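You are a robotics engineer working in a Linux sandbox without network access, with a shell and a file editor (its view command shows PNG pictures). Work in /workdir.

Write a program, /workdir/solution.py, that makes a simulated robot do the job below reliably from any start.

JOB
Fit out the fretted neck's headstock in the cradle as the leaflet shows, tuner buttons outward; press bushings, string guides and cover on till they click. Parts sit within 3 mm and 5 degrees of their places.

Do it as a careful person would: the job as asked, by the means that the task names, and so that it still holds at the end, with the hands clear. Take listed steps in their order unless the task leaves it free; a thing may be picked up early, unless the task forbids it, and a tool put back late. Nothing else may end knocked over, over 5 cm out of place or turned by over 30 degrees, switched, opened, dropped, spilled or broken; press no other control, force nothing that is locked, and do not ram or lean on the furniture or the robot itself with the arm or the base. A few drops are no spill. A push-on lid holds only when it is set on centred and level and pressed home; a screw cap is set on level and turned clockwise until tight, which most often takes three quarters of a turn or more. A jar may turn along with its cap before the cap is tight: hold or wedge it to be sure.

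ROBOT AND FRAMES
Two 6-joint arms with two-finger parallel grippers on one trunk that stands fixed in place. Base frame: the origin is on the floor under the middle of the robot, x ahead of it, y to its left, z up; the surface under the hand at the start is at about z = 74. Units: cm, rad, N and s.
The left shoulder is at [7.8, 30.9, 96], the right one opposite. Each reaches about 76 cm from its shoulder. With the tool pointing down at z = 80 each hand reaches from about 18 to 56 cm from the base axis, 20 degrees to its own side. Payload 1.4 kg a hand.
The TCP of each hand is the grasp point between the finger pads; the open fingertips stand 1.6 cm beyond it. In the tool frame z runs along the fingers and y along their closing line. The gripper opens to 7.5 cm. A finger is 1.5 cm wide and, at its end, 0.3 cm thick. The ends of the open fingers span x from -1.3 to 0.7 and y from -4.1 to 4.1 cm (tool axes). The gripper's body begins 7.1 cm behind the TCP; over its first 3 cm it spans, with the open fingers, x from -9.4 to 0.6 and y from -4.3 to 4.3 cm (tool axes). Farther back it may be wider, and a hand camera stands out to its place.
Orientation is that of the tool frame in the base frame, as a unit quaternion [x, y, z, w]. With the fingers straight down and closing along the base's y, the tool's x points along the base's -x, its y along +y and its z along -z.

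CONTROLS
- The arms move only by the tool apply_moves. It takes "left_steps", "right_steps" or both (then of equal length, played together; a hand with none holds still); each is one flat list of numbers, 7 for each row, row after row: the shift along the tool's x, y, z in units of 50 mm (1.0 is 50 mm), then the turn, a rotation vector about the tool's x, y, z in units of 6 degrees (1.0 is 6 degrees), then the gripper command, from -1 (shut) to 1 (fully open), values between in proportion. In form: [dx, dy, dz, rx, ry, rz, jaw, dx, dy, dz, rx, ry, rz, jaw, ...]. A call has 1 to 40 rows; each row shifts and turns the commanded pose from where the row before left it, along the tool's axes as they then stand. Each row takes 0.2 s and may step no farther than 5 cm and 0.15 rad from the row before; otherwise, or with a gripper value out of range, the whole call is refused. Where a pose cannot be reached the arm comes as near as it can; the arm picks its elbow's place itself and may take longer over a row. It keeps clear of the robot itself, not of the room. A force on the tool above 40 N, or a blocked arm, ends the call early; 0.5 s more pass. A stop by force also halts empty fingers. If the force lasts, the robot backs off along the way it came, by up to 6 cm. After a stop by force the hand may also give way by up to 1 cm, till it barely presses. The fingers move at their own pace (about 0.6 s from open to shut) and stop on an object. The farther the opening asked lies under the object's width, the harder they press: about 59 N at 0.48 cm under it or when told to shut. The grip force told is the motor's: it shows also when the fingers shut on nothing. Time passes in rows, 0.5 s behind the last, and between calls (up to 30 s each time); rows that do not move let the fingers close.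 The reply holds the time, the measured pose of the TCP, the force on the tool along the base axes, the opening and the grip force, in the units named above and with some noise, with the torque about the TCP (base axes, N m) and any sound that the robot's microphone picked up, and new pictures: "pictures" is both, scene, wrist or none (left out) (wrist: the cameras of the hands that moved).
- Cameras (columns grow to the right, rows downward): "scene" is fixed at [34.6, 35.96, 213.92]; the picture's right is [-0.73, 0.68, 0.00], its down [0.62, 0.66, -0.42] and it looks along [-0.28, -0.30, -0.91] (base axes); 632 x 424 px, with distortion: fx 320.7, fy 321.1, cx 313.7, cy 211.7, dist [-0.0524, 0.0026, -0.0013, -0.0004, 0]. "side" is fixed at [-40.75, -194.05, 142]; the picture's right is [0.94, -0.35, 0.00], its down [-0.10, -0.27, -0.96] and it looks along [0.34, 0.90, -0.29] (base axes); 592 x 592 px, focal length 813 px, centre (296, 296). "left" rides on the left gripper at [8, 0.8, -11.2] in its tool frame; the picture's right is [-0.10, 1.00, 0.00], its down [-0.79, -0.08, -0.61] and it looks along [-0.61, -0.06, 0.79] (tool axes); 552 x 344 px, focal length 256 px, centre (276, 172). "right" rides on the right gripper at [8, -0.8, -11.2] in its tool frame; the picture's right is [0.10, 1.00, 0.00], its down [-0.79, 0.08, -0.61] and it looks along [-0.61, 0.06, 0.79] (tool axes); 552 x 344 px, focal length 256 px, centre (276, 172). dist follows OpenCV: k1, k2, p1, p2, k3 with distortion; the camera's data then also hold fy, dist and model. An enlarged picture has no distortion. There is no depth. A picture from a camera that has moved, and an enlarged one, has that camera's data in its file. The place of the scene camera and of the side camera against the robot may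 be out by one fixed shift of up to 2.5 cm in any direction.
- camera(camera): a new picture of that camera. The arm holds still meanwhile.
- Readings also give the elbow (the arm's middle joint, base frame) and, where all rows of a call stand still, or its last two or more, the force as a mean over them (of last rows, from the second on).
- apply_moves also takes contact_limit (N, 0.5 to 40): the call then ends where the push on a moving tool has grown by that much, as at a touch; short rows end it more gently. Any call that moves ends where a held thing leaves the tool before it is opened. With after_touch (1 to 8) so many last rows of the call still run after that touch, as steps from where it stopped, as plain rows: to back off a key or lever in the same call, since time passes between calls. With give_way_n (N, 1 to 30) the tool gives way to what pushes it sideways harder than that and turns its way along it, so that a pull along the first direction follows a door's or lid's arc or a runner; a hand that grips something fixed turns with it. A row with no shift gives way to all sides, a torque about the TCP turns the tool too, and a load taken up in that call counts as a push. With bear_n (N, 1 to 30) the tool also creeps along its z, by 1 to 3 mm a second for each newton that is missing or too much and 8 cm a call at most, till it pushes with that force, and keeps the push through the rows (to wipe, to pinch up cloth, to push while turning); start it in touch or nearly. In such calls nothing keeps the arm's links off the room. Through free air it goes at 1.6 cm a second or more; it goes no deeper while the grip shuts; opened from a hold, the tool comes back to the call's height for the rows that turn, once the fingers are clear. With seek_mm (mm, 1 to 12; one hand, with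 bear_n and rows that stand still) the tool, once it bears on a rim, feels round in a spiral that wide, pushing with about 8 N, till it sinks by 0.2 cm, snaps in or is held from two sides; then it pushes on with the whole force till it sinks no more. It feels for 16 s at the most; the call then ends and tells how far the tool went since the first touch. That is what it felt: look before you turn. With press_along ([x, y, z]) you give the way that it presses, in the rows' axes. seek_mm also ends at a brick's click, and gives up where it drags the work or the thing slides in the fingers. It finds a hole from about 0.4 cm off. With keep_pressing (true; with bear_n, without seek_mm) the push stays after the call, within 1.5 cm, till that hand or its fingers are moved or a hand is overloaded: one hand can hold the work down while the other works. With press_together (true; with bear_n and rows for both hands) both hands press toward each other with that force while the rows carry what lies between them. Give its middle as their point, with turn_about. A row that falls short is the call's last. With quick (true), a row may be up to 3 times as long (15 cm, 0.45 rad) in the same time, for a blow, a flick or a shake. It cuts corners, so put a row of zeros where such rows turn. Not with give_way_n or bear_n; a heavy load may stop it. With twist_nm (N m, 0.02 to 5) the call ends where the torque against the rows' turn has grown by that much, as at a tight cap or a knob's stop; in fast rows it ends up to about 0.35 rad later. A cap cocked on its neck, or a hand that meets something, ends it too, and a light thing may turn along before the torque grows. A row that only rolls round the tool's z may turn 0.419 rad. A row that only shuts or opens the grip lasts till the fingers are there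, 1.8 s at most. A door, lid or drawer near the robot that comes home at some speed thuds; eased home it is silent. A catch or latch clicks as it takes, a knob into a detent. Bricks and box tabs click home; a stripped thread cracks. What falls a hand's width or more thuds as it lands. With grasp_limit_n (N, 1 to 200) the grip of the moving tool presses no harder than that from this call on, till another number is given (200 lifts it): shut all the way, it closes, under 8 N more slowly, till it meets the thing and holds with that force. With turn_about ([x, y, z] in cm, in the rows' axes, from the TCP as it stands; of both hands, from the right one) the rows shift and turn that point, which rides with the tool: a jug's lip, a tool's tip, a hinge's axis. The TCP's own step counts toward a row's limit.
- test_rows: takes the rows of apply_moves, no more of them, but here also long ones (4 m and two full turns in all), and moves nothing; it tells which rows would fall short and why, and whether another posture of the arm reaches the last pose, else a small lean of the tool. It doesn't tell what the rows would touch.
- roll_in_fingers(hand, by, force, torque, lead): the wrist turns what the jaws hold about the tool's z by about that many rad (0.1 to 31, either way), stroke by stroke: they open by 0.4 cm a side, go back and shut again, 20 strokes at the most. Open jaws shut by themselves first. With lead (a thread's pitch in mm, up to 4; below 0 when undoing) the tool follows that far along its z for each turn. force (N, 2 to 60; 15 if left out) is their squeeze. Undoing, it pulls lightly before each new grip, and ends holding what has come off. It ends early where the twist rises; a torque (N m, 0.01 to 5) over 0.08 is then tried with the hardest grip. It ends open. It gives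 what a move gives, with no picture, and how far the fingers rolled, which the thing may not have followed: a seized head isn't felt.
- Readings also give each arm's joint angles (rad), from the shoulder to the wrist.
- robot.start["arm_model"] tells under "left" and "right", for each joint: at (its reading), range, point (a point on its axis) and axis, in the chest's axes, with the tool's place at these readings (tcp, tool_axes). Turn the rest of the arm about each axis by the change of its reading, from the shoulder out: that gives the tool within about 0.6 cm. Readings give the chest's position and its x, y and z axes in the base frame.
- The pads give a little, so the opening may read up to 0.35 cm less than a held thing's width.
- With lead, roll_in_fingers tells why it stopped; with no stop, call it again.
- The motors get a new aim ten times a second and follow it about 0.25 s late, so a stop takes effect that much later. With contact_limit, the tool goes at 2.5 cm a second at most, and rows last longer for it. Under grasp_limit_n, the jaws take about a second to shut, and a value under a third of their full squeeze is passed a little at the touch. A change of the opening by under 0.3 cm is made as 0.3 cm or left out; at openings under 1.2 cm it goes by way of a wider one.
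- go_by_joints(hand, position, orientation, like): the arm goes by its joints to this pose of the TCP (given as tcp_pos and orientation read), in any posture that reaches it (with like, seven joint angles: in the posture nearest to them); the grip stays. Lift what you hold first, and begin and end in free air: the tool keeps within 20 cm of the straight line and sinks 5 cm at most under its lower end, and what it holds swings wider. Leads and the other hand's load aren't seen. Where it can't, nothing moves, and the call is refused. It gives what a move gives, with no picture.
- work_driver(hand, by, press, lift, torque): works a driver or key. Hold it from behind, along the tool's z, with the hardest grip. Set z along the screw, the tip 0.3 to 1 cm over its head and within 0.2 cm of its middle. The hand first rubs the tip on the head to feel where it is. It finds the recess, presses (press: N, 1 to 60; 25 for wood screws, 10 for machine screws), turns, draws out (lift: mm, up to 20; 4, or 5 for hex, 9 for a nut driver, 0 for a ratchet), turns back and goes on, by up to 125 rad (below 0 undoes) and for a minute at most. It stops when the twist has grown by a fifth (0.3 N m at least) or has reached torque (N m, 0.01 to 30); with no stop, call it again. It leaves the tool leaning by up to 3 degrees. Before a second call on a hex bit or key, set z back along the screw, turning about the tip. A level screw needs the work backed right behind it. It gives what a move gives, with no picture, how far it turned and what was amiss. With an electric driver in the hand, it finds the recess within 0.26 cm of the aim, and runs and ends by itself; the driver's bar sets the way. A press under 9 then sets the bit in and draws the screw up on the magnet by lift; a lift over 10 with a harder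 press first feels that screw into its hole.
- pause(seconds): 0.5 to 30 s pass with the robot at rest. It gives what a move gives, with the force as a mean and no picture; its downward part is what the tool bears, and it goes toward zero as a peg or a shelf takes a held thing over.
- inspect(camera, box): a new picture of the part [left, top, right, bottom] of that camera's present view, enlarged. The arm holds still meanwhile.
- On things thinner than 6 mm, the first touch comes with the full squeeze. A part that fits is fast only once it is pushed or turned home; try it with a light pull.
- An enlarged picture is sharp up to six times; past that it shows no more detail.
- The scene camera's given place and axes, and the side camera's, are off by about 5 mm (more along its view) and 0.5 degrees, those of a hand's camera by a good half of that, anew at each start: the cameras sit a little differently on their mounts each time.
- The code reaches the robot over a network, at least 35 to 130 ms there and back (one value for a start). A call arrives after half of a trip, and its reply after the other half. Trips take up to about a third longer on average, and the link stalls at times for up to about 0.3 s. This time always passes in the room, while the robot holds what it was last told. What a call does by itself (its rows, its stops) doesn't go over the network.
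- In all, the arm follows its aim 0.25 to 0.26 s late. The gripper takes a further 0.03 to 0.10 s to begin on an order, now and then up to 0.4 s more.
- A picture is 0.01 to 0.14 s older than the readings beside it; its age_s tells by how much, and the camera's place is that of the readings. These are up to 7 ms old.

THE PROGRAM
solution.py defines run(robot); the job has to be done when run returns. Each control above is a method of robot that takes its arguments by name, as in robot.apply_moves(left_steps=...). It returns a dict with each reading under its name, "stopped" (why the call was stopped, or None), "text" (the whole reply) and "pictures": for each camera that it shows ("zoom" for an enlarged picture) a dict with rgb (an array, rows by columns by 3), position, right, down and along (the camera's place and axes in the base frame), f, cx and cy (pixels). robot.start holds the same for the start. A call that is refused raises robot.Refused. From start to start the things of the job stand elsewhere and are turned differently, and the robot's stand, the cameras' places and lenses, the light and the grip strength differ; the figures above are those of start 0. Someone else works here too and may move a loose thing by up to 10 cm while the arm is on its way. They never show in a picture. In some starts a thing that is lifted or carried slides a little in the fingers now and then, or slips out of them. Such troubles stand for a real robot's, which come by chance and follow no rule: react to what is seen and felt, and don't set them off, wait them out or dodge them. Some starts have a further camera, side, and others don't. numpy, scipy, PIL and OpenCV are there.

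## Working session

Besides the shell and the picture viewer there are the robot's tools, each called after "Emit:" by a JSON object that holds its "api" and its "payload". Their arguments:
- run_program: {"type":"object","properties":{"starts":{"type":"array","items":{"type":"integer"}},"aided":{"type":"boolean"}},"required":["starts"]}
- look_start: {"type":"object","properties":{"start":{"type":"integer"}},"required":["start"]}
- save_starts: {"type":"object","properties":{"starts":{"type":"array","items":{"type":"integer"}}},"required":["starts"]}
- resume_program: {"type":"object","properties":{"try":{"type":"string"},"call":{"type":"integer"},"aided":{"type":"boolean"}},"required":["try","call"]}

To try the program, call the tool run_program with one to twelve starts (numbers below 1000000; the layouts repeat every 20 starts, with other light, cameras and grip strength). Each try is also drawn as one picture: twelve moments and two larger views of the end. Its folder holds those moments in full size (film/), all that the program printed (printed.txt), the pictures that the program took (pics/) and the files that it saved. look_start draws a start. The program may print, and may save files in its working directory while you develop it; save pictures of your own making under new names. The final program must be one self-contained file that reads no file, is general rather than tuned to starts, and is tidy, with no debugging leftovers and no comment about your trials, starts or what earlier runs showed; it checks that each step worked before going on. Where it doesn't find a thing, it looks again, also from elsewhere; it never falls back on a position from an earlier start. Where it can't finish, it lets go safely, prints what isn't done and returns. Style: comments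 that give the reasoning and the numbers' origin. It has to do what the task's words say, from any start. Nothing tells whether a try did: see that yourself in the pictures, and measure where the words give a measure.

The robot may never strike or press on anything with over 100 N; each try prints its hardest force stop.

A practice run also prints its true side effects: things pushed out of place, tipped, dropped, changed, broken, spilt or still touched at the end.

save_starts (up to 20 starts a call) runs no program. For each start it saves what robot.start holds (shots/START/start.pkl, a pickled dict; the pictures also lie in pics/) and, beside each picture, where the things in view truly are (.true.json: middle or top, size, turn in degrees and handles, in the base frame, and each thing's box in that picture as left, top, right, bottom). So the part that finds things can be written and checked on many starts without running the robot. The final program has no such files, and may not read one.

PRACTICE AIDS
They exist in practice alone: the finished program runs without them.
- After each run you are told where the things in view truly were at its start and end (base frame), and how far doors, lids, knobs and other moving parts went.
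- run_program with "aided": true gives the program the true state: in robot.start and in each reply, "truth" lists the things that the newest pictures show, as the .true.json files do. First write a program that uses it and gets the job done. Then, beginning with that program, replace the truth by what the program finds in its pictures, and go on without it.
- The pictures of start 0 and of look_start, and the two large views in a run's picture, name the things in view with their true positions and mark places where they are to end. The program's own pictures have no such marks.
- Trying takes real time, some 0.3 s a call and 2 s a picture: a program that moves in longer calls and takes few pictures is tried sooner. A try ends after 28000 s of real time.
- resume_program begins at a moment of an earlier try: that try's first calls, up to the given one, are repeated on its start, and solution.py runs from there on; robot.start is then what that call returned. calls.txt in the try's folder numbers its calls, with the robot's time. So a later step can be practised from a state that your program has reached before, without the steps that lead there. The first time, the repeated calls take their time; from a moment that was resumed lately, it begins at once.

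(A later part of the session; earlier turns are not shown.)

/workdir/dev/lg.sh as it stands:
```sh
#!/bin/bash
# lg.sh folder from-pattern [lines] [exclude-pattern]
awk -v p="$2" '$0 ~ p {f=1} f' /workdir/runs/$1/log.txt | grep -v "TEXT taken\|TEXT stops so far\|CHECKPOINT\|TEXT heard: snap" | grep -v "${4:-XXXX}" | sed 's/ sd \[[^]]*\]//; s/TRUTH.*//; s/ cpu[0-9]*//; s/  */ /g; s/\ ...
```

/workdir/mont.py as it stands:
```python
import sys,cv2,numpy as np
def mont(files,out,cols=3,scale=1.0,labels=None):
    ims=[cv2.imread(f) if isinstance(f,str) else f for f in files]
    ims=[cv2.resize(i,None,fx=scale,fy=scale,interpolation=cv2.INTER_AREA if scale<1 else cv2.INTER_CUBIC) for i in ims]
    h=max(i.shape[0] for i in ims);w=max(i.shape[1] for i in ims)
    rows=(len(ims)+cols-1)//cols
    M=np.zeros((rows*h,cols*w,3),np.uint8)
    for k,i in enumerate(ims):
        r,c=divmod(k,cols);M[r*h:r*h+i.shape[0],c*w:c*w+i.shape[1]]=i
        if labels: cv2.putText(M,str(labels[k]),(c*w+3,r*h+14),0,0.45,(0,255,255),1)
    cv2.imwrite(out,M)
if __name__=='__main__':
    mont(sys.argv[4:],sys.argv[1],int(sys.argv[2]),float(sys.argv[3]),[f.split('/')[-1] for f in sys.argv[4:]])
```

View /workdir/v/a.png

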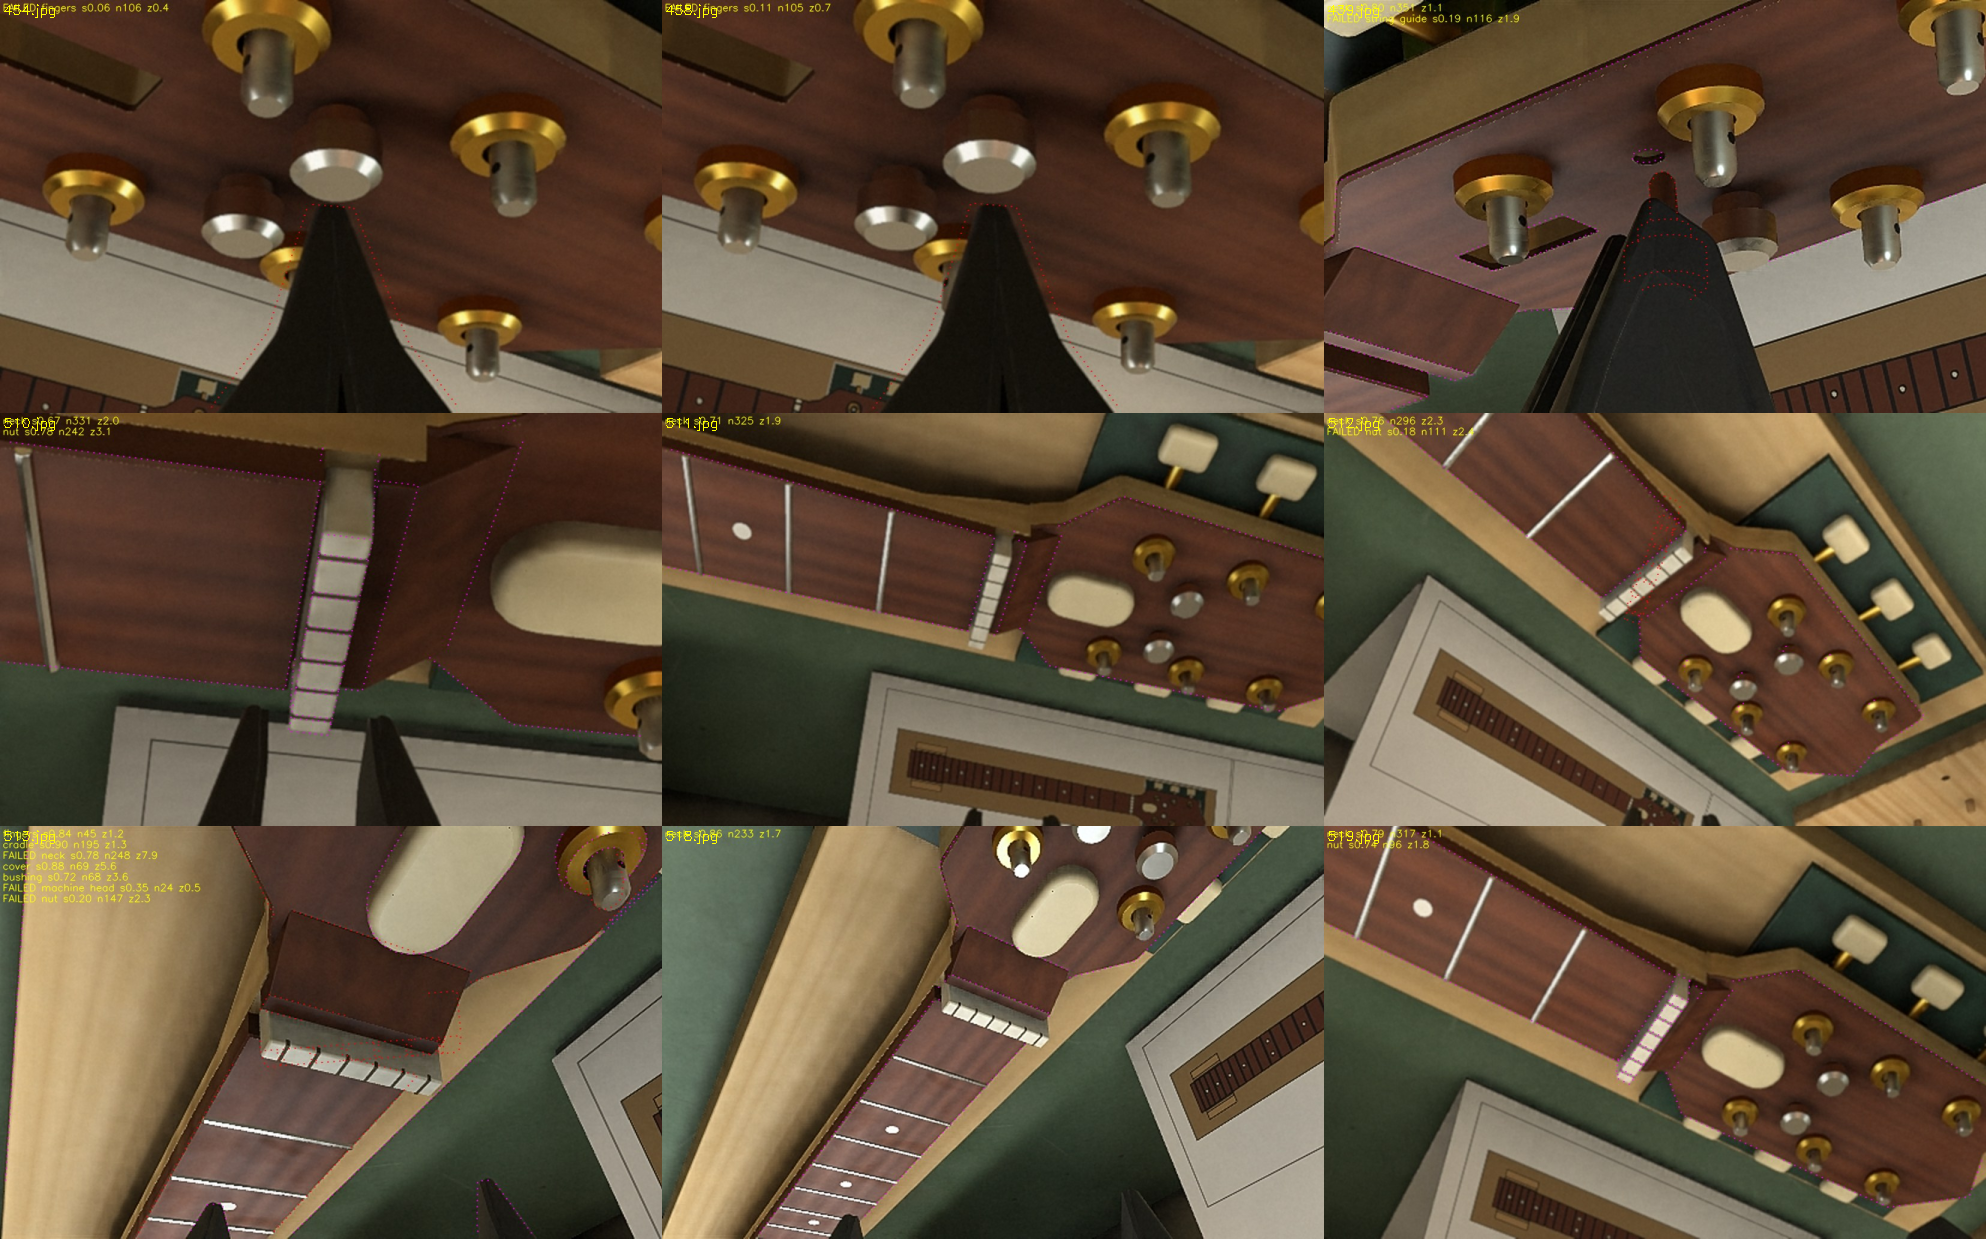

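```bash
cd /workdir && for s in 16 13; do echo == $s; dev/lg.sh 021_start$s "PLAN" 48 "move \|creep\|grip\|watch\|let go\|REVIEW\|seats\|sound\|follow_up\|RECOVER"; done
```

```text
== 16
p127 PLAN MH [40.1 13.3 74.8] right cost 1.0 hold 0 yaw 45 pitch 30 open 1.6 seat [-3.8 -2.4 2. ]
p128 SETBACK the MH is not where it was [40.109 13.341 74.815]
p134 take_in [39.6 13.4 74.8] TAKEN MH w24.3 s0.84 tilt1 lev1 shown1.00
p135 take_in [52.2 10.4 74.8] refused nut w5.5 s0.46 tilt90 lev1 shown1.00
p136 take_in [51.4 13. 74.8] refused nut w6.1 s0.48 tilt91 lev1 shown1.00
p137 take_in [56.3 3.5 74.8] refused cover w1.9 s0.59 tilt1 lev1 shown0.56
p138 take_in [64.3 12.2 74.8] refused nut w5.8 s0.46 tilt90 lev1 shown1.00
p139 take_in [59.7 0.3 76.8] TAKEN string guide w1.8 s0.45 tilt90 lev1 shown1.00
p140 take_in [64.2 10.4 74.8] refused nut w5.6 s0.45 tilt89 lev1 shown1.00
p141 take_in [40.6 -9.4 74.8] refused MH w9.4 s0.31 tilt90 lev1 shown0.62
p141 PLAN MH [40. 13.3 74.8] right cost 1.5 hold 0 yaw 30 pitch 35 open 1.6 seat [-3.8 -2.4 2. ]
p142 SETBACK the MH is not where it was [40.023 13.252 74.806]
p148 take_in [39.6 13.3 74.8] TAKEN MH w23.3 s0.84 tilt1 lev1 shown1.00
p149 take_in [52.2 10.3 74.8] refused nut w5.4 s0.46 tilt90 lev1 shown1.00
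p150 take_in [56.5 3.5 74.8] refused cover w2.0 s0.58 tilt1 lev1 shown0.94
p151 take_in [51.4 12.8 74.8] refused nut w5.7 s0.48 tilt91 lev1 shown1.00
p152 take_in [64.5 12.1 74.8] refused nut w5.6 s0.46 tilt91 lev1 shown1.00
p153 take_in [64.3 10.3 74.8] refused nut w5.6 s0.45 tilt91 lev1 shown1.00
p154 take_in [45.1 2.9 76.2] refused cover w7.5 s0.12 tilt1 lev1 shown1.00
p155 take_in [41.2 -0.7 76.2] refused nut w2.1 s0.12 tilt90 lev1 shown1.00
p155 PLAN MH [40.1 13.2 74.8] right cost 1.2 hold 0 yaw 45 pitch 30 open 1.6 seat [-3.8 -2.4 2. ]
p156 SETBACK the MH is not where it was [40.071 13.211 74.805]
p162 take_in [39.7 13.3 74.8] TAKEN MH w24.0 s0.84 tilt1 lev1 shown1.00
p163 take_in [52.2 10.3 74.8] refused nut w5.3 s0.45 tilt90 lev1 shown1.00
p164 take_in [64.5 12.1 74.8] refused nut w5.7 s0.47 tilt91 lev1 shown1.00
p165 take_in [51.5 12.8 74.8] refused nut w6.1 s0.47 tilt90 lev1 shown1.00
p166 take_in [56.3 3.3 74.8] refused cover w1.8 s0.62 tilt2 lev1 shown0.54
p167 take_in [64.5 10.2 74.8] refused nut w6.8 s0.47 tilt93 lev0 shown1.00
p168 take_in [45.1 2.9 76.2] refused nut w7.8 s0.08 tilt90 lev1 shown1.00
p169 take_in [41.3 -0.8 76.2] refused nut w2.1 s0.12 tilt90 lev1 shown1.00
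p169 PLAN MH [40.1 13.1 74.8] right cost 1.2 hold 0 yaw 45 pitch 25 open 1.6 seat [-3.8 -2.4 2. ]
p170 SETBACK the MH is not where it was [40.096 13.137 74.806]
p176 take_in [39.8 13.2 74.8] TAKEN MH w23.9 s0.84 tilt1 lev1 shown1.00
p177 take_in [52.2 10.2 74.8] refused nut w5.5 s0.45 tilt90 lev1 shown1.00
p178 take_in [51.5 12.7 74.8] refused nut w6.3 s0.48 tilt90 lev1 shown1.00
p179 take_in [64.3 12. 74.8] refused nut w5.6 s0.46 tilt90 lev1 shown1.00
p180 take_in [56.3 3.4 74.8] refused cover w1.4 s0.43 tilt2 lev1 shown0.86
p181 take_in [64.3 10.2 74.8] refused nut w5.7 s0.47 tilt91 lev1 shown1.00
p182 take_in [40.5 -9.5 74.8] refused MH w9.1 s0.27 tilt89 lev1 shown0.60
p183 take_in [45.1 2.8 76.2] refused nut w8.2 s0.07 tilt90 lev1 shown1.00
p183 PLAN MH [40.1 13.1 74.8] right cost 1.4 hold 0 yaw 30 pitch 30 open 1.6 seat [-3.8 -2.4 2. ]
p184 SETBACK the MH is not where it was [40.122 13.13 74.805]
p190 take_in [39.8 13.3 74.8] TAKEN MH w23.2 s0.83 tilt1 lev1 shown1.00
p191 take_in [52.2 10.2 74.8] refused nut w5.2 s0.46 tilt90 lev1 shown1.00
p192 take_in [64.3 11.9 74.8] refused nut w5.3 s0.45 tilt91 lev1 shown1.00
p193 take_in [56.4 3.2 74.8] refused cover w1.6 s0.59 tilt1 lev1 shown0.53
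p194 take_in [51.6 12.7 74.8] refused nut w6.0 s0.48 tilt90 lev1 shown1.00
p195 take_in [64.5 10. 74.8] refused nut w7.0 s0.47 tilt94 lev0 shown1.00
== 13
p123 PLAN MH [47.5 23.2 74.8] left cost 1.6 hold 0 yaw 0 pitch 35 open 1.6 seat [3.8 2.4 2. ]
p124 SETBACK the MH is not where it was [47.464 23.241 74.796]
p133 take_in [46.3 18.7 74.8] TAKEN MH w24.5 s0.82 tilt1 lev1 shown1.00
p134 take_in [55.8 6.5 74.8] refused cover w4.4 s0.48 tilt173 lev0 shown1.00
p135 take_in [57.3 7.9 74.8] refused cover w4.0 s0.48 tilt176 lev1 shown1.00
p136 take_in [62. 7.8 74.8] refused cover w2.3 s0.47 tilt5 lev1 shown1.00
p137 take_in [60.6 6.3 74.8] refused cover w2.4 s0.46 tilt2 lev1 shown1.00
p138 take_in [53.7 0.8 77.2] refused MH w3.7 s0.31 tilt137 lev1 shown1.00
p139 take_in [52.5 11. 74.8] refused nut w6.3 s0.46 tilt90 lev1 shown1.00
p140 take_in [51.9 13.7 74.8] refused MH w5.9 s0.34 tilt88 lev1 shown1.00
p140 PLAN MH [34.6 22.9 74.8] right cost 2.1 hold 0 yaw 45 pitch 35 open 1.6 seat [-3.8 -2.4 2. ]
p141 SETBACK the MH is not where it was [34.569 22.913 74.821]
p147 take_in [41.8 12.6 74.8] TAKEN bushing w8.7 s0.84 tilt1 lev1 shown1.00
p148 take_in [34.1 22.5 74.8] TAKEN MH w22.6 s0.81 tilt1 lev1 shown1.00
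p149 take_in [42.2 5.8 74.8] TAKEN bushing w9.2 s0.90 tilt1 lev1 shown1.00
p150 take_in [47.2 18.8 74.8] TAKEN MH w17.8 s0.79 tilt2 lev1 shown0.98
p151 take_in [36.3 12.2 74.8] TAKEN bushing w7.3 s0.85 tilt2 lev1 shown1.00
p152 take_in [43.2 -0.2 76.2] refused nut w8.3 s0.04 tilt90 lev1 shown1.00
p153 take_in [45.4 13.3 74.8] TAKEN bushing w4.3 s0.90 tilt1 lev1 shown0.75
p154 take_in [39.9 15.6 74.8] TAKEN MH w8.0 s0.82 tilt1 lev1 shown0.77
p155 take_in [41. 23.6 74.8] TAKEN string guide w1.8 s0.67 tilt87 lev1 shown0.79
p156 take_in [39.6 -4.8 76.2] refused nothing
p157 take_in [47.9 26.8 74.8] refused MH w13.4 s0.47 tilt98 lev1 shown1.00
p157 PLAN MH [46.6 18.5 74.8] left cost 2.1 hold 0 yaw 15 pitch 30 open 1.6 seat [3.8 2.4 2. ]
p158 confirm [46.64 18.53 74.83] in tool [3.94 0.53 6.68] 
p159 SETBACK the MH is not where it was [46.637 18.532 74.832]
p165 take_in [46.3 18.1 74.8] TAKEN MH w23.7 s0.79 tilt2 lev1 shown1.00
p166 take_in [57.1 7.4 74.8] refused cover w3.6 s0.48 tilt179 lev1 shown1.00
p167 take_in [55.9 6.1 74.8] refused cover w3.5 s0.48 tilt178 lev1 shown1.00
p168 take_in [54.2 3.3 76.8] refused cover w2.6 s0.42 tilt2 lev1 shown1.00
p169 take_in [65.4 12.2 74.8] refused MH w1.2 s0.35 tilt137 lev1 shown1.00
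p170 take_in [55.5 1.1 77.2] refused MH w2.9 s0.23 tilt1 lev1 shown1.00
p171 take_in [52.2 13.1 74.8] refused cover w5.2 s0.39 tilt0 lev1 shown1.00
p172 take_in [60.1 1. 77.2] refused string guide w1.0 s0.27 tilt69 lev1 shown1.00
p172 PLAN MH [46.6 18.5 74.8] left cost 1.6 hold 0 yaw 15 pitch 35 open 1.6 seat [3.8 2.4 2. ]
p173 confirm [46.62 18.57 74.82] in tool [4.29 -0.02 5.96] 
p174 confirm [46.61 18.54 74.83] in tool [2.76 -0.09 3.82] 
p175 confirm [46.61 18.54 74.84] in tool [1.57 -0.1 2.42] 
p176 confirm [46.61 18.58 74.84] in tool [1.75 0.12 2.39] 
p177 confirm [46.61 18.59 74.84] in tool [1.91 -0.18 2.36] 
p178 held [0.37 0. 0.83] tilt 0.7
p178 INSERT MH [3.8 2.4 2. ]
p180 failed MH right s0.12 n186 z0.9
p180 observe xy [0.079 0.24 ] h 1.936 tilt 0.2 turn 0.4 
p182 failed MH right s0.21 n209 z4.6
p182 observe xy [0.36 -0.12] h 1.217 tilt 0.6 turn 0.1 
p184 failed MH right s0.20 n205 z4.7
p184 observe xy [0.198 -0.036] h 1.025 tilt 0.4 turn 0.2 
```

```bash
cd /workdir && for s in 16 13 12 9; do echo == $s; grep -E "^\S+ \S+ \S+ (cradle|block|neck|left zero|right zero) " runs/021_start$s/log.txt | head -5 | cut -c1-200; grep -c take_in runs/021_start$s/log.txt; done; python3 mont.py v/a.png 4 0.42 runs/021_start16/ov/{005,006,007,008,009,010,011,012,013,014,015,016}.jpg
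```

```text
== 16
[c193 p127 cpu118] cradle [56.675 -7.275 74.079] yaw 89.0 tilt 0.1 sd [0.239 0.152 0.024 0.048 0.048 0.25 ]
[c193 p127 cpu118] block [59.071 22.674 73.917] yaw 87.5 tilt 0.0 sd [0.24  0.164 0.024 0.048 0.047 0.24 ]
[c193 p127 cpu118] neck [44.247  0.127 73.983] yaw 86.4 tilt 0.1 sd [0.202 0.148 0.026 0.049 0.048 0.252]
[c193 p127 cpu118] left zero [ 2.491 -1.017 -0.058 -1.13  -1.843 -0.076] mount [ 0.177  0.16  -0.179  0.192  0.067  0.229]
[c193 p127 cpu118] right zero [ 1.578  1.275 -0.345  0.228 -0.261  3.118] mount [ 0.046 -0.045 -0.046  0.428 -0.135 -0.074]
176
== 13
[c189 p123 cpu114] cradle [58.064 -5.933 73.986] yaw 89.9 tilt 0.1 sd [0.252 0.171 0.028 0.049 0.049 0.288]
[c189 p123 cpu114] block [60.058 23.534 73.993] yaw 88.1 tilt 0.0 sd [0.255 0.153 0.026 0.048 0.048 0.279]
[c189 p123 cpu114] neck [43.269 -4.525 73.984] yaw 91.8 tilt 0.0 sd [0.199 0.165 0.027 0.049 0.049 0.279]
[c189 p123 cpu114] left zero [ 2.309 -1.023  0.078 -2.993  0.983  1.515] mount [0.109 0.293 0.361 0.1   0.562 0.166]
[c189 p123 cpu114] right zero [ 0.411  0.787 -0.242  0.275 -0.707  1.202] mount [ 0.214 -0.341 -0.052  0.487 -0.054 -0.265]
169
== 12
[c114 p48 cpu25] cradle [52.55  -2.964 73.999] yaw 90.1 tilt 0.0 sd [0.197 0.125 0.022 0.045 0.044 0.216]
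[c114 p48 cpu25] block [53.946 16.214 73.99 ] yaw 90.1 tilt 0.0 sd [0.201 0.119 0.025 0.047 0.048 0.226]
[c114 p48 cpu25] neck [ 35.949 -16.49   74.01 ] yaw 89.3 tilt 0.0 sd [0.152 0.148 0.024 0.047 0.047 0.232]
[c114 p48 cpu25] left zero [-0.247 -0.419  0.95  -0.112  0.083  0.861] mount [ 0.056 -0.394 -0.262 -0.041  0.282  0.131]
[c114 p48 cpu25] right zero [-0.088 -0.358  0.356 -0.272 -0.991  0.522] mount [ 0.207 -0.03   0.123  0.231  0.095  0.165]
44
== 9
[c116 p50 cpu26] cradle [46.968  7.186 74.009] yaw 90.5 tilt 0.0 sd [0.194 0.123 0.022 0.045 0.044 0.238]
[c116 p50 cpu26] block [48.22  26.373 73.992] yaw 90.5 tilt 0.0 sd [0.199 0.125 0.025 0.048 0.048 0.25 ]
[c116 p50 cpu26] neck [32.736 -4.984 74.   ] yaw 92.3 tilt 0.0 sd [0.151 0.146 0.023 0.047 0.047 0.245]
[c116 p50 cpu26] left zero [-0.583 -0.192  0.664  1.921  0.011 -0.435] mount [-0.368 -0.674 -0.348  0.119 -0.24   0.171]
[c116 p50 cpu26] right zero [ 0.816 -0.003  0.252  0.629  0.48  -5.069] mount [ 0.147 -0.186 -0.102 -0.018 -0.024  0.047]
74
```

View /workdir/v/a.png

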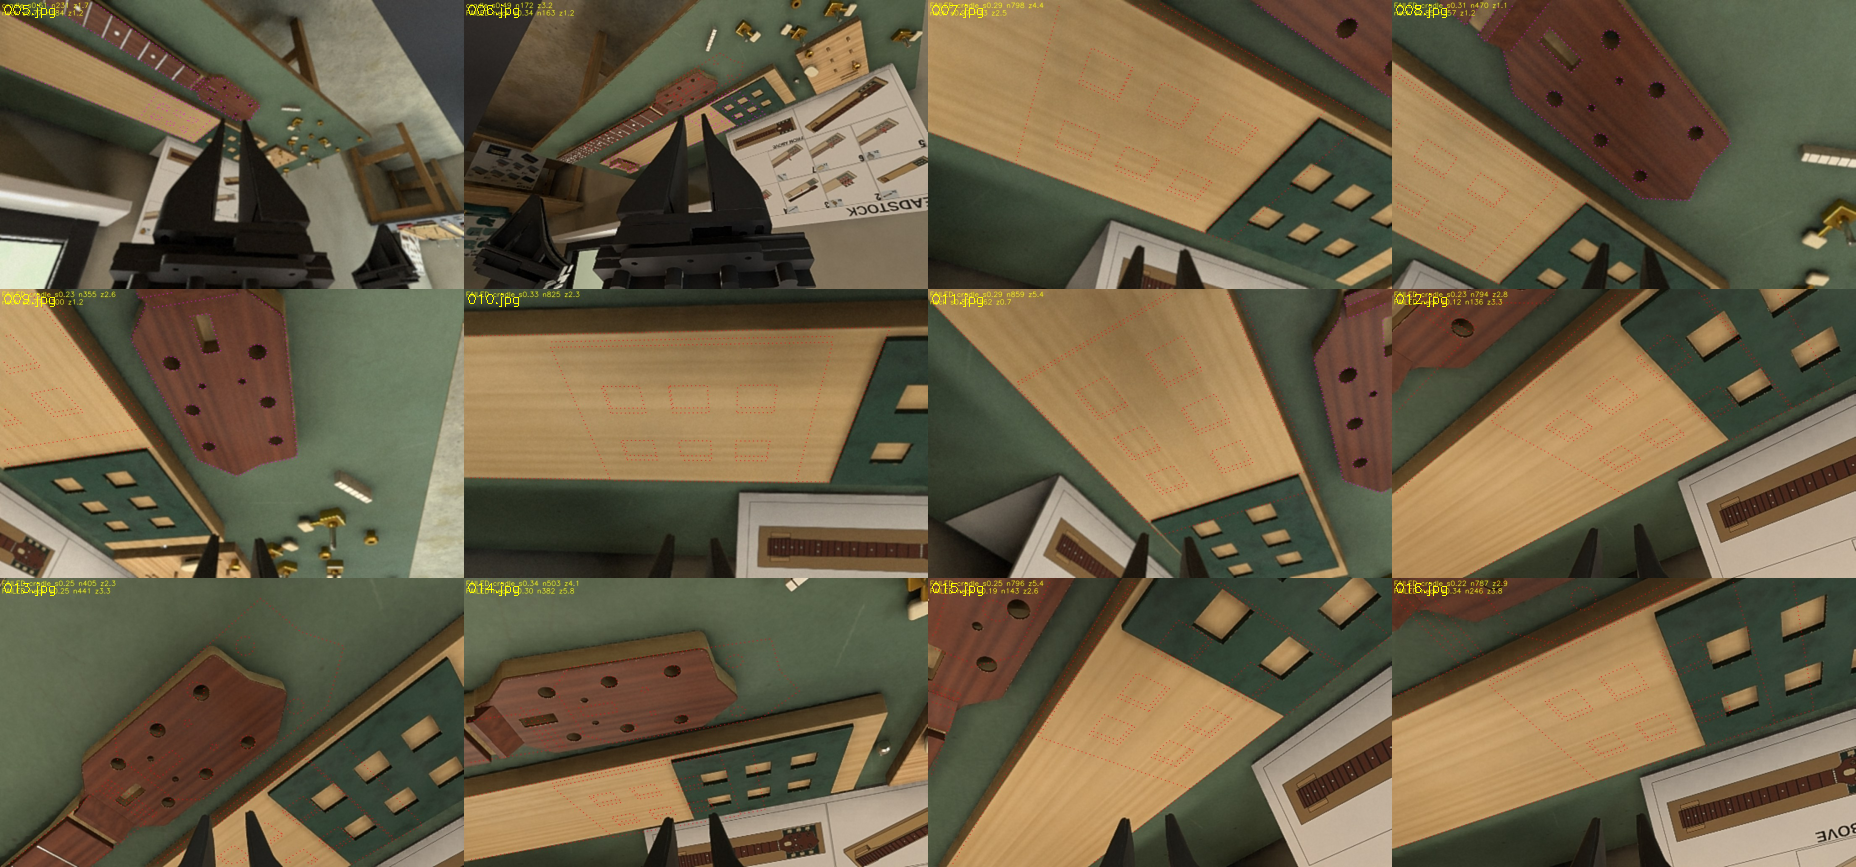

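```bash
cd /workdir && dev/lg.sh 021_start12 "PLAN" 400 "move \|creep\|grip\|watch\|let go\|follow_up\|RECOVER\|confirm\|failed\|held\|INSERT\|CHECK " | awk '/PLAN neck/{f=1} f || /SETBACK|PLAN|take_in/' | head -95
```

```text
p48 PLAN MH [34.7 -2.5 74.8] right cost 0.3 hold 0 yaw 45 pitch 15 open 1.6 seat [-3.8 2.4 2. ]
p62 PLAN MH [41.2 0.7 74.8] right cost 0.6 hold 0 yaw 0 pitch 20 open 1.6 seat [0. 2.4 2. ]
p76 PLAN MH [35.5 8.2 74.8] right cost 0.8 hold 0 yaw 15 pitch 25 open 1.6 seat [-3.8 -2.4 2. ]
p77 SETBACK the MH is not where it was [35.475 8.243 74.796]
p83 take_in [29.9 3.5 74.8] TAKEN MH w18.6 s0.77 tilt0 lev1 shown1.00
p84 take_in [47.3 -2.2 77.2] refused string guide w1.2 s0.32 tilt70 lev1 shown0.96
p84 PLAN MH [49.6 -3.2 76.7] right cost 0.6 hold 0 yaw 60 pitch 20 open 1.6 seat [0. 2.4 2. ]
p88 SETBACK the MH is not where it was [49.639 -3.124 76.744]
p94 take_in [47.8 -2.5 77.2] refused string guide w1.8 s0.29 tilt88 lev1 shown0.96
p95 take_in [47.7 -6.2 77.2] refused string guide w1.5 s0.30 tilt69 lev1 shown0.83
p96 take_in [50.2 -53.4 76.8] refused MH w14.2 s0.14 tilt91 lev1 shown0.74
p96 PLAN MH [49.7 -7.1 76.8] right cost 0.6 hold 0 yaw 30 pitch 20 open 1.6 seat [-3.8 2.4 2. ]
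p98 SETBACK the MH is not where it was [49.722 -7.094 76.792]
p104 take_in [47.8 -6.3 77.2] refused string guide w1.3 s0.30 tilt68 lev1 shown0.81
p105 take_in [46.8 -2.3 77.2] refused string guide w1.9 s0.28 tilt69 lev1 shown0.98
p106 take_in [51.4 -53.6 76.8] refused MH w14.0 s0.30 tilt91 lev1 shown0.78
p106 PLAN MH [49.8 -3.3 76.8] right cost 1.0 hold 0 yaw 60 pitch 25 open 1.6 seat [3.8 2.4 2. ]
p124 PLAN MH [49.8 -7.1 76.8] right cost 0.5 hold 0 yaw 30 pitch 15 open 1.6 seat [-3.8 2.4 2. ]
p126 SETBACK the MH is not where it was [49.778 -7.109 76.767]
p132 take_in [46.9 -2.5 77.2] TAKEN string guide w2.2 s0.36 tilt68 lev1 shown0.81
p133 take_in [47.9 -6.5 77.2] refused string guide w1.5 s0.29 tilt69 lev1 shown0.98
p134 take_in [51.6 -53.7 76.8] refused MH w13.5 s0.29 tilt92 lev1 shown0.71
p134 PLAN MH [49.8 -7.2 76.8] right cost 0.6 hold 0 yaw 15 pitch 20 open 1.6 seat [-3.8 2.4 2. ]
p136 SETBACK the MH is not where it was [49.802 -7.234 76.829]
p142 take_in [50.7 -53.9 76.8] refused MH w13.6 s0.31 tilt92 lev1 shown0.78
p142 PLAN MH [49.8 -3.4 76.8] right cost 0.5 hold 0 yaw 45 pitch 20 open 1.6 seat [0. 2.4 2. ]
p156 PLAN MH [36.2 14.4 74.8] left cost 0.9 hold 0 yaw 30 pitch 25 open 1.6 seat [3.8 2.4 2. ]
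p171 PLAN MH [29.5 3.6 74.8] right cost 1.1 hold 0 yaw 45 pitch 25 open 1.6 seat [-3.8 -2.4 2. ]
p189 PLAN MH [31.6 21.5 74.8] left cost 1.3 hold 0 yaw 330 pitch 30 open 1.6 seat [3.8 -2.4 2. ]
p207 PLAN MH [40.7 17.5 74.8] left cost 1.7 hold 0 yaw 300 pitch 35 open 1.6 seat [0. -2.4 2. ]
p226 PLAN neck [35.7 -43.1 75.4] right cost 6.3 hold 0 yaw 269 pitch 5 open 5.8 seat [0. 0. 3.]
p239 observe xy [-0.23 -0.029] h 3.966 tilt 0.7 turn 0.1 
p241 observe xy [-0.003 0.046] h 3.160 tilt 0.1 turn 0.1 
p243 observe xy [0.172 0.052] h 3.254 tilt 0.2 turn 0.1 
p245 observe xy [0.156 0.013] h 3.234 tilt 0.3 turn 0.2 
p245 push 2.0 0 [0. 19.2 0. -0. 0. 0. ] got [-0.1 20.3 1.1 0.2 -0. -0.2] tcp [-0.312 0.012 -0.946] in 3
p247 observe xy [-0.183 0.027] h 2.396 tilt 1.0 turn 0.2 
p247 push 4.0 0.0 [0.1 3.8 35.9 -56.2 1.5 4.2] got [-0.3 3.4 30.4 -49.6 3. 2.3] tcp [0.079 -0.071 -0.733] in 2
p249 observe xy [0.045 -0.039] h 1.591 tilt 0.1 
p249 push 4.0 0.0 [0. 15.1 17. -33. -1.7 0.8] got [0.7 16.2 16.3 -32.8 -0.5 -0.9] tcp [-0.052 0.03 -0.996] in 3
p251 observe xy [-0.025 -0.013] h 0.724 tilt 0.1 turn 0.1 
p251 push 4.0 0.0 [1.3 13.4 11.5 -26.4 2.6 1.8] got [6.4 3.2 4.4 -12. 9.1 2.9] tcp [0.088 0.132 -0.227] in 5
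p253 observe xy [0.068 0.001] h 0.728 tilt 0.5 turn 0.1 
p253 push 4.0 0.008 [3.4 10.3 8.7 -15.4 8.8 3.1] got [8.9 -0.8 0.4 1. 30.3 9.9] tcp [0.011 -0.038 -0.069] in 6
p255 observe xy [0.142 -0.073] h 0.628 tilt 0.3 
p255 push 4.0 0.016 [3.5 8.5 12. -18.7 5.1 2. ] got [10.2 -0.7 -1. 2.4 29.8 9.8] tcp [0.029 -0.003 -0.033] in 6
p257 observe xy [0.163 -0.096] h 0.614 tilt 0.2 
p257 push 4.0 0.024 [3.2 7.4 16.4 -24.1 3.2 1.7] got [14.1 -1.7 2.9 -2.5 33.2 10. ] tcp [0.024 0.111 -0.053] in 6
p259 observe xy [0.172 -0.082] h 0.630 tilt 0.2 
p259 push 4.0 0.024 [3.1 6.8 18. -25.6 3.6 1.6] got [12.1 -1.2 3.5 -2.6 42.7 13.4] tcp [0.009 -0.105 -0.083] in 6
p261 observe xy [0.216 -0.161] h 0.545 tilt 0.0 turn 0.1 
p261 push 4.0 0.024 [3.5 7.9 15.7 -23. 0.3 1.3] got [12.8 -0.7 2.8 -2.2 33.7 11.5] tcp [0.016 0.007 -0.056] in 6
p263 observe xy [0.211 -0.151] h 0.566 tilt 0.1 turn 0.1 
p263 SETBACK the neck stuck on its way in
p264 push 0.5 0 [-0.1 20.1 3.4 -23.5 -0. -0. ] got [-3.6 1.7 4.4 -12.6 -1.5 -0.3] tcp [0.016 -0.111 -0.044] in 5
p266 REVIEW neck
p266 seats DDDDDD-----------
p266 REVIEW MH
p268 sound MH [-3.8 -2.4] 0.75 xy [0.546 1.029] h -0.002 tilt 0.8 turn 15.9 
p268 sound MH [0. -2.4] 0.75 xy [-0.386 0.879] h -0.089 tilt 0.5 turn 15.9 
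p268 sound MH [3.8 -2.4] 0.73 xy [0.096 0.033] h 0.040 tilt 1.7 turn 0.1 
p268 sound MH [-3.8 2.4] 0.85 xy [-0.045 0.028] h 0.190 tilt 0.7 turn 0.2 
p268 sound MH [0. 2.4] 0.80 xy [-0.251 -0.384] h 0.020 tilt 0.8 turn 15.7 
p268 sound MH [3.8 2.4] 0.76 xy [-1.145 -0.469] h -0.120 tilt 1.1 turn 15.9 
p268 seats --D--------------
p268 REVIEW neck
p268 seats --D--------------
p268 PLAN MH [49.8 -7.1 77. ] right cost 0.6 hold 0 yaw 0 pitch 20 open 1.6 seat [-3.8 2.4 2. ]
p276 observe xy [0.095 -0.049] h 1.659 tilt 0.8 turn 0.1 
p278 observe xy [0.074 0.091] h 0.683 tilt 0.2 
p280 observe xy [0.131 0.043] h 0.716 tilt 0.4 turn 0.1 
p280 push 2.0 0 [0. 14. 0. -0. -0. 0.] got [-1.3 13.2 0.6 -2.1 -0.8 -0.5] tcp [-0.133 -0.108 -0.631] in 2
p282 observe xy [-0.04 -0.055] h 0.079 tilt 0.6 turn 0.1 
p282 push 4.0 0.0 [-1.9 -3.2 14.7 -18.8 -5.6 2. ] got [-6.9 -7.4 19. -24.9 -10.3 6. ] tcp [0.157 -0.065 -0.083] in 2
p284 observe xy [0.057 0.051] h -0.021 tilt 0.4 turn 0.2 
p286 sound MH [-3.8 2.4] 0.75 xy [0.049 0.065] h -0.033 tilt 0.6 turn 0.1 
p286 PLAN MH [49.8 -3.3 76.8] right cost 0.5 hold 0 yaw 30 pitch 20 open 1.6 seat [0. 2.4 2. ]
p288 SETBACK the MH is not where it was [49.748 -3.379 76.825]
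p290 REVIEW MH
p292 sound MH [3.8 -2.4] 0.50 xy [0.102 0.034] h 0.018 tilt 1.6 turn 0.2 
p292 sound MH [-3.8 2.4] 0.84 xy [0.046 0.042] h 0.256 tilt 0.9 turn 13.8 
p292 sound MH [0. 2.4] 0.80 xy [-0.645 -0.266] h -0.085 tilt 0.9 turn 16.0 
p292 seats --D--------------
p294 take_in [47.7 1.3 77.2] refused string guide w1.7 s0.32 tilt68 lev1 shown0.81
p295 take_in [47.8 -6.2 77.2] refused string guide w1.6 s0.32 tilt67 lev1 shown0.90
p296 take_in [56.8 -3.5 77.2] refused MH w4.1 s0.80 tilt1 lev1 shown0.86
p297 take_in [57.1 -7.4 77.2] TAKEN string guide w1.5 s0.63 tilt89 lev1 shown0.85
p298 take_in [37.7 -18. 76.2] refused nothing
p298 PLAN MH [49.6 -6.9 77. ] right cost 0.4 hold 0 yaw 30 pitch 15 open 1.6 seat [-3.8 2.4 2. ]
p300 SETBACK the MH is not where it was [49.633 -7.127 76.975]
p302 REVIEW MH
p304 sound MH [3.8 -2.4] 0.69 xy [-0.94 0.512] h -0.282 tilt 7.4 turn 14.3 
p304 sound MH [-3.8 2.4] 0.79 xy [0.89 -0.264] h 0.128 tilt 0.8 turn 15.9 
p304 seats -----------------
p306 take_in [46.8 1.4 77.2] refused string guide w2.1 s0.16 tilt90 lev1 shown0.92
```

```bash
cd /workdir && for s in 8 10 11 14; do echo == $s; dev/lg.sh 021_start$s "PLAN neck" 400 "move \|creep\|grip\|watch\|follow_up\|RECOVER\|confirm\|failed\|INSERT\|CHECK " | awk '/PLAN bushing/{exit} {print}' | sed 's/\] got \[/ > /' | cut -c1-135 | head -48; done
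```

```text
== 8
p215 PLAN neck [33.8 -31.4 75.4] right cost 5.6 hold 1 yaw -266 pitch -25 open 5.8 seat [0. 0. 3.]
p222 held [-0.16 -0. 0.21] tilt 1.5
p222 SETBACK no clear way for the right arm
p223 held [-0.16 -0.01 0.2 ] tilt 0.6
p223 push 0.5 0 [0.1 22.8 0.9 -23.8 -0. 0.1 > 1.1 9.3 -2.4 -2.9 0.8 1.5] tcp [-0.029 0.009 -0.197] in 5
p223 let go
p225 REVIEW neck
p225 seats DDDDDD-----------
p225 REVIEW MH
p227 sound MH [-3.8 -2.4] 0.58 xy [-0.015 -0.03 ] h -0.030 tilt 0.6 turn 1.1 
p227 sound MH [0. -2.4] 0.56 xy [-0.047 -0.044] h 0.010 tilt 0.6 turn 0.9 
p227 sound MH [3.8 -2.4] 0.49 xy [-0.075 -0.004] h 0.016 tilt 0.5 turn 0.3 
p227 sound MH [-3.8 2.4] 0.57 xy [-0.052 0.052] h 0.032 tilt 1.0 turn 0.5 
p227 sound MH [0. 2.4] 0.50 xy [-0.067 0.078] h 0.033 tilt 0.5 turn 0.1 
p227 sound MH [3.8 2.4] 0.52 xy [-0.077 0.041] h 0.062 tilt 0.7 
p227 seats DDDDDD-----------
p227 PLAN neck [34. -31.2 75.4] right cost 6.0 hold 1 yaw -265 pitch -25 open 5.8 seat [0. 0. 3.]
p234 held [-0.1 -0. 0.24] tilt 1.2
p234 SETBACK no clear way for the right arm
p235 held [-0.11 -0. 0.22] tilt 1.0
p235 push 0.5 0 [0.1 23.6 0.9 -24.6 -0. 0.1 > 0.1 9.6 -0.8 -11.6 1.1 1.5] tcp [0.074 0.012 -0.252] in 5
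p235 let go
p237 REVIEW neck
p237 seats DDDDDD-----------
p237 REVIEW MH
p239 sound MH [-3.8 -2.4] 0.57 xy [-0.033 -0.047] h -0.015 tilt 0.9 turn 1.4 
p239 sound MH [0. -2.4] 0.54 xy [-0.035 -0.033] h 0.017 tilt 0.4 turn 0.7 
p239 sound MH [3.8 -2.4] 0.47 xy [-0.048 0.001] h 0.020 tilt 0.4 turn 0.4 
p239 sound MH [-3.8 2.4] 0.57 xy [-0.039 0.049] h 0.036 tilt 1.0 turn 0.5 
p239 sound MH [0. 2.4] 0.47 xy [-0.104 0.069] h 0.122 tilt 0.9 
p239 sound MH [3.8 2.4] 0.52 xy [-0.075 0.046] h 0.073 tilt 0.7 turn 0.1 
p239 seats DDDDDD-----------
p239 PLAN neck [34.2 -31.2 75.4] right cost 6.5 hold 0 yaw -266 pitch -10 open 5.8 seat [0. 0. 3.]
p248 held [0.03 0. 0.61] tilt 0.6
p250 observe xy [-0.262 -0.11 ] h 4.020 tilt 0.6 turn 0.1 
p252 observe xy [-0.049 -0.054] h 3.207 tilt 0.4 turn 0.1 
p254 observe xy [0.177 0.029] h 3.324 tilt 0.5 
p254 push 2.0 0 [0. 20.5 0. -0. -0. -0.  > 0.4 21.1 -0. 0.2 0.5 0.6] tcp [-0.273 -0.091 -0.836] in 2
p256 observe xy [-0.145 -0.085] h 2.329 tilt 0.9 
p256 push 4.0 0.0 [3.1 13.2 23.7 -51.8 5.4 2.5 > 4. 18.3 26.9 -48.3 4.7 6.3] tcp [-0.154 0.019 -1.203] in 3
p258 observe xy [-0.212 -0.132] h 1.143 tilt 0.6 turn 0.2 
p258 push 4.0 0.0 [1.5 22.2 8.5 -42.3 1.8 -2.5 > 2.6 19.3 3.8 -33.8 2.5 -8.9] tcp [0.338 0.19 -0.732] in 2
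p260 observe xy [-0.104 0.029] h 0.452 tilt 0.1 turn 0.3 
p260 push 4.0 0.0 [-0.5 12.2 6.5 -18. -0.1 5.8 > -1.7 6.1 7.4 -15.9 8.8 4.2] tcp [0.021 -0.188 -0.305] in 5
p262 observe xy [-0.006 -0.055] h 0.083 tilt 0.3 turn 0.1 
p262 let go
p264 sound neck [0. 0.] 0.82 xy [-0.102 -0.001] h 0.152 tilt 0.4 turn 0.4 
p264 REVIEW neck
== 10
p159 PLAN neck [37.8 -30.9 75.4] right cost 6.4 hold 0 yaw -89 pitch 5 open 5.8 seat [0. 0. 3.]
p169 STOPPED stopped in row 4 (right hand): the force on the tool passed its limit at 40 N (the readings are from after the stop); the 
p169 HALT the right arm: stopped in row 4 (right hand): the force on the tool passed its limit at 40 N (the readings are from after the
p171 REVIEW neck
p171 seats DDDDDD-----------
p171 REVIEW MH
p173 sound MH [-3.8 -2.4] 0.50 xy [-0.08 -0.039] h 0.017 tilt 0.4 turn 0.1 
p173 sound MH [0. -2.4] 0.53 xy [-0.003 0.029] h -0.030 tilt 0.2 turn 0.4 
p173 sound MH [3.8 -2.4] 0.48 xy [-0.092 0.078] h 0.044 tilt 1.1 turn 0.3 
p173 sound MH [-3.8 2.4] 0.54 xy [-0.122 0.095] h 0.028 tilt 0.3 
p173 sound MH [0. 2.4] 0.51 xy [-0.029 0.047] h -0.079 tilt 0.4 turn 0.1 
p173 sound MH [3.8 2.4] 0.53 xy [-0.039 0.036] h -0.040 tilt 0.1 turn 0.2 
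p173 seats DDDDDD-----------
p173 PLAN neck [37.8 -30.9 75.4] right cost 6.5 hold 0 yaw -269 pitch -5 open 5.8 seat [0. 0. 3.]
p184 held [0.12 0. 0.6 ] tilt 1.2
p186 observe xy [-0.454 0.355] h 4.113 tilt 0.6 turn 0.1 
p188 observe xy [-0.438 0.123] h 2.875 tilt 0.6 turn 0.2 
p190 observe xy [0.015 0.164] h 2.961 tilt 0.5 
p192 observe xy [-0.105 0.021] h 2.843 tilt 0.7 turn 0.1 
p194 observe xy [0.007 0.041] h 2.865 tilt 0.9 
p194 push 2.0 0 [0. 10.4 0. -0. -0. 0.  > 0.7 8.6 -5.4 2.5 -0.3 0.3] tcp [0.008 0.044 -0.271] in 2
p196 observe xy [-0.169 0.023] h 2.433 tilt 0.5 
p196 push 4.0 0.0 [-3.6 27.7 -9.8 -10.6 -6.5 -1.8 > -2.9 20.5 -8.3 -20.7 -6.9 -2. ] tcp [0.443 0.081 -0.692] in 2
p198 observe xy [0.066 0.214] h 1.837 tilt 0.7 turn 0.2 
p198 push 4.0 0.0 [-3.1 18.3 -0.8 -4.7 0.9 -0.7 > 0.9 13.9 -6.4 -6.2 0. -0.2] tcp [0.135 0.058 -0.456] in 2
p200 observe xy [0.039 0.208] h 1.241 tilt 0.4 turn 0.2 
p200 push 4.0 0.0 [-2.8 15. 7.5 -14.8 1.4 0.5 > -2.6 2.1 27.3 -30.6 0.3 -1. ] tcp [-0.201 -0.215 -0.699] in 2
p202 observe xy [-0.186 0.07 ] h 0.468 tilt 0.6 turn 0.1 
p202 push 4.0 0.0 [-1.8 22.2 -21.5 9.8 0.7 -0.  > -1.5 12.5 -16.1 7.3 1. 0.4] tcp [0.195 -0.063 -0.188] in 5
p204 observe xy [-0.058 0.001] h 0.099 tilt 0.2 
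p204 let go
p206 sound neck [0. 0.] 0.82 xy [-0.083 0.019] h 0.107 tilt 0.5 turn 0.1 
p206 REVIEW neck
p208 sound neck [0. 0.] 0.85 xy [-0.047 -0.001] h 0.105 tilt 0.4 turn 0.1 
p208 seats DDDDDDD----------
== 11
p180 PLAN neck [24.7 -32.7 75.4] right cost 5.6 hold 1 yaw -266 pitch -25 open 5.8 seat [0. 0. 3.]
p187 held [-0. 0. 0.26] tilt 1.6
p189 observe xy [0.048 0.282] h 4.239 tilt 1.4 turn 0.4 
p191 observe xy [0.161 -0.11 ] h 3.156 tilt 0.2 turn 0.2 
p193 observe xy [0.465 0.161] h 3.339 tilt 1.4 turn 0.1 
p195 observe xy [0.391 0.107] h 3.295 tilt 1.2 turn 0.1 
p197 observe xy [0.117 -0. ] h 3.224 tilt 0.7 turn 0.1 
p197 push 2.0 0 [0. 17.9 0. -0. 0. 0.  > 0. 14.4 0.1 -13.8 0.6 -1.7] tcp [0.091 0.019 -0.564] in 3
p199 observe xy [0.086 0.006] h 2.601 tilt 0.7 turn 0.2 
p199 push 2.0 0.008 [0. 2.2 0. 0. 0. 0.  > -0.3 1.2 0.7 -7.7 -1.2 -1.2] tcp [0.103 0.046 -0.111] in 2
p201 observe xy [0.089 0.032] h 2.543 tilt 0.8 turn 0.3 
p201 push 4.0 0.0 [6.2 13.4 8.1 -11.8 10.9 14.3 > 5.7 3.9 27.1 -37.6 1.6 9.8] tcp [-0.251 0.091 -0.753] in 2
p203 observe xy [-0.03 0.052] h 1.849 tilt 1.0 
p203 push 4.0 0.0 [3.4 23.9 -12.9 3.8 11.5 6.  > 2.6 23.5 -11.7 -2.8 5.1 3. ] tcp [0.1 0.083 -0.578] in 2
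p205 observe xy [0.048 0.106] h 1.031 tilt 0.7 
p205 push 4.0 0.0 [-0.4 23.2 -5.4 -5.2 3. 0.8 > -1.5 13.7 -5.2 -6.9 7. -2.6] tcp [0.167 -0.103 -0.356] in 5
p207 observe xy [0.117 0.041] h 0.614 tilt 0.4 turn 0.2 
p207 push 4.0 0.0 [1.9 14.7 3.4 -8.5 1.5 5.7 > 8.6 5.1 15.4 -16.7 22.4 7.3] tcp [-0.162 -0.079 -0.274] in 4
p209 observe xy [-0.161 -0.044] h 0.100 tilt 0.6 turn 0.4 
p209 let go
p211 sound neck [0. 0.] 0.76 xy [-0.141 -0.008] h 0.147 tilt 0.3 turn 0.3 
p211 REVIEW neck
p213 sound neck [0. 0.] 0.78 xy [-0.103 -0.114] h 0.093 tilt 0.3 turn 0.1 
p213 seats DDDDDDD----------
== 14
p225 PLAN neck [38.8 -23.4 75.4] right cost 6.2 hold 0 yaw -268 pitch 5 open 5.8 seat [0. 0. 3.]
p232 held [0.09 0. 0.61] tilt 1.1
p234 observe xy [-0.138 0.286] h 4.500 tilt 0.4 turn 0.1 
p236 observe xy [-0.055 -0.005] h 3.242 tilt 0.3 
p238 observe xy [0.119 0.092] h 3.385 tilt 0.9 turn 0.2 
p238 push 2.0 0 [0. 17.1 0. -0. 0. 0.  > 0.2 16.3 0.9 0.4 0.3 0.8] tcp [-0.241 -0.106 -0.801] in 2
p240 observe xy [-0.147 -0.008] h 2.427 tilt 0.3 turn 0.2 
p240 push 4.0 0.0 [1.1 13.8 12.3 -28.7 4.4 2.8 > 3.9 17.4 23.9 -36.1 8. 2.8] tcp [-0.18 -0.04 -1.29] in 3
p242 observe xy [-0.259 -0.138] h 0.933 tilt 0.4 
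p242 push 4.0 0.0 [-1.5 23.7 3.1 -31.9 -4.9 -0.3 > -4. 14.2 4.7 -28.4 -10.6 0.2] tcp [0.253 0.142 -0.72 ] in 2
p244 observe xy [-0.068 0.093] h 0.472 tilt 0.2 turn 0.1 
p244 push 4.0 0.0 [-0.4 9.7 2.4 -10.2 4. -0.1 > 1.5 3.8 4.6 -6.7 8.5 -1.2] tcp [-0.018 -0.092 -0.241] in 4
p246 observe xy [-0.051 -0.038] h 0.130 tilt 0.2 turn 0.1 
p246 let go
p248 sound neck [0. 0.] 0.78 xy [-0.054 -0.032] h 0.093 tilt 0.6 turn 0.2 
p248 REVIEW neck
p250 sound neck [0. 0.] 0.78 xy [-0.037 -0.041] h 0.102 tilt 0.3 turn 0.1 
p250 seats DDDDDDD----------
```

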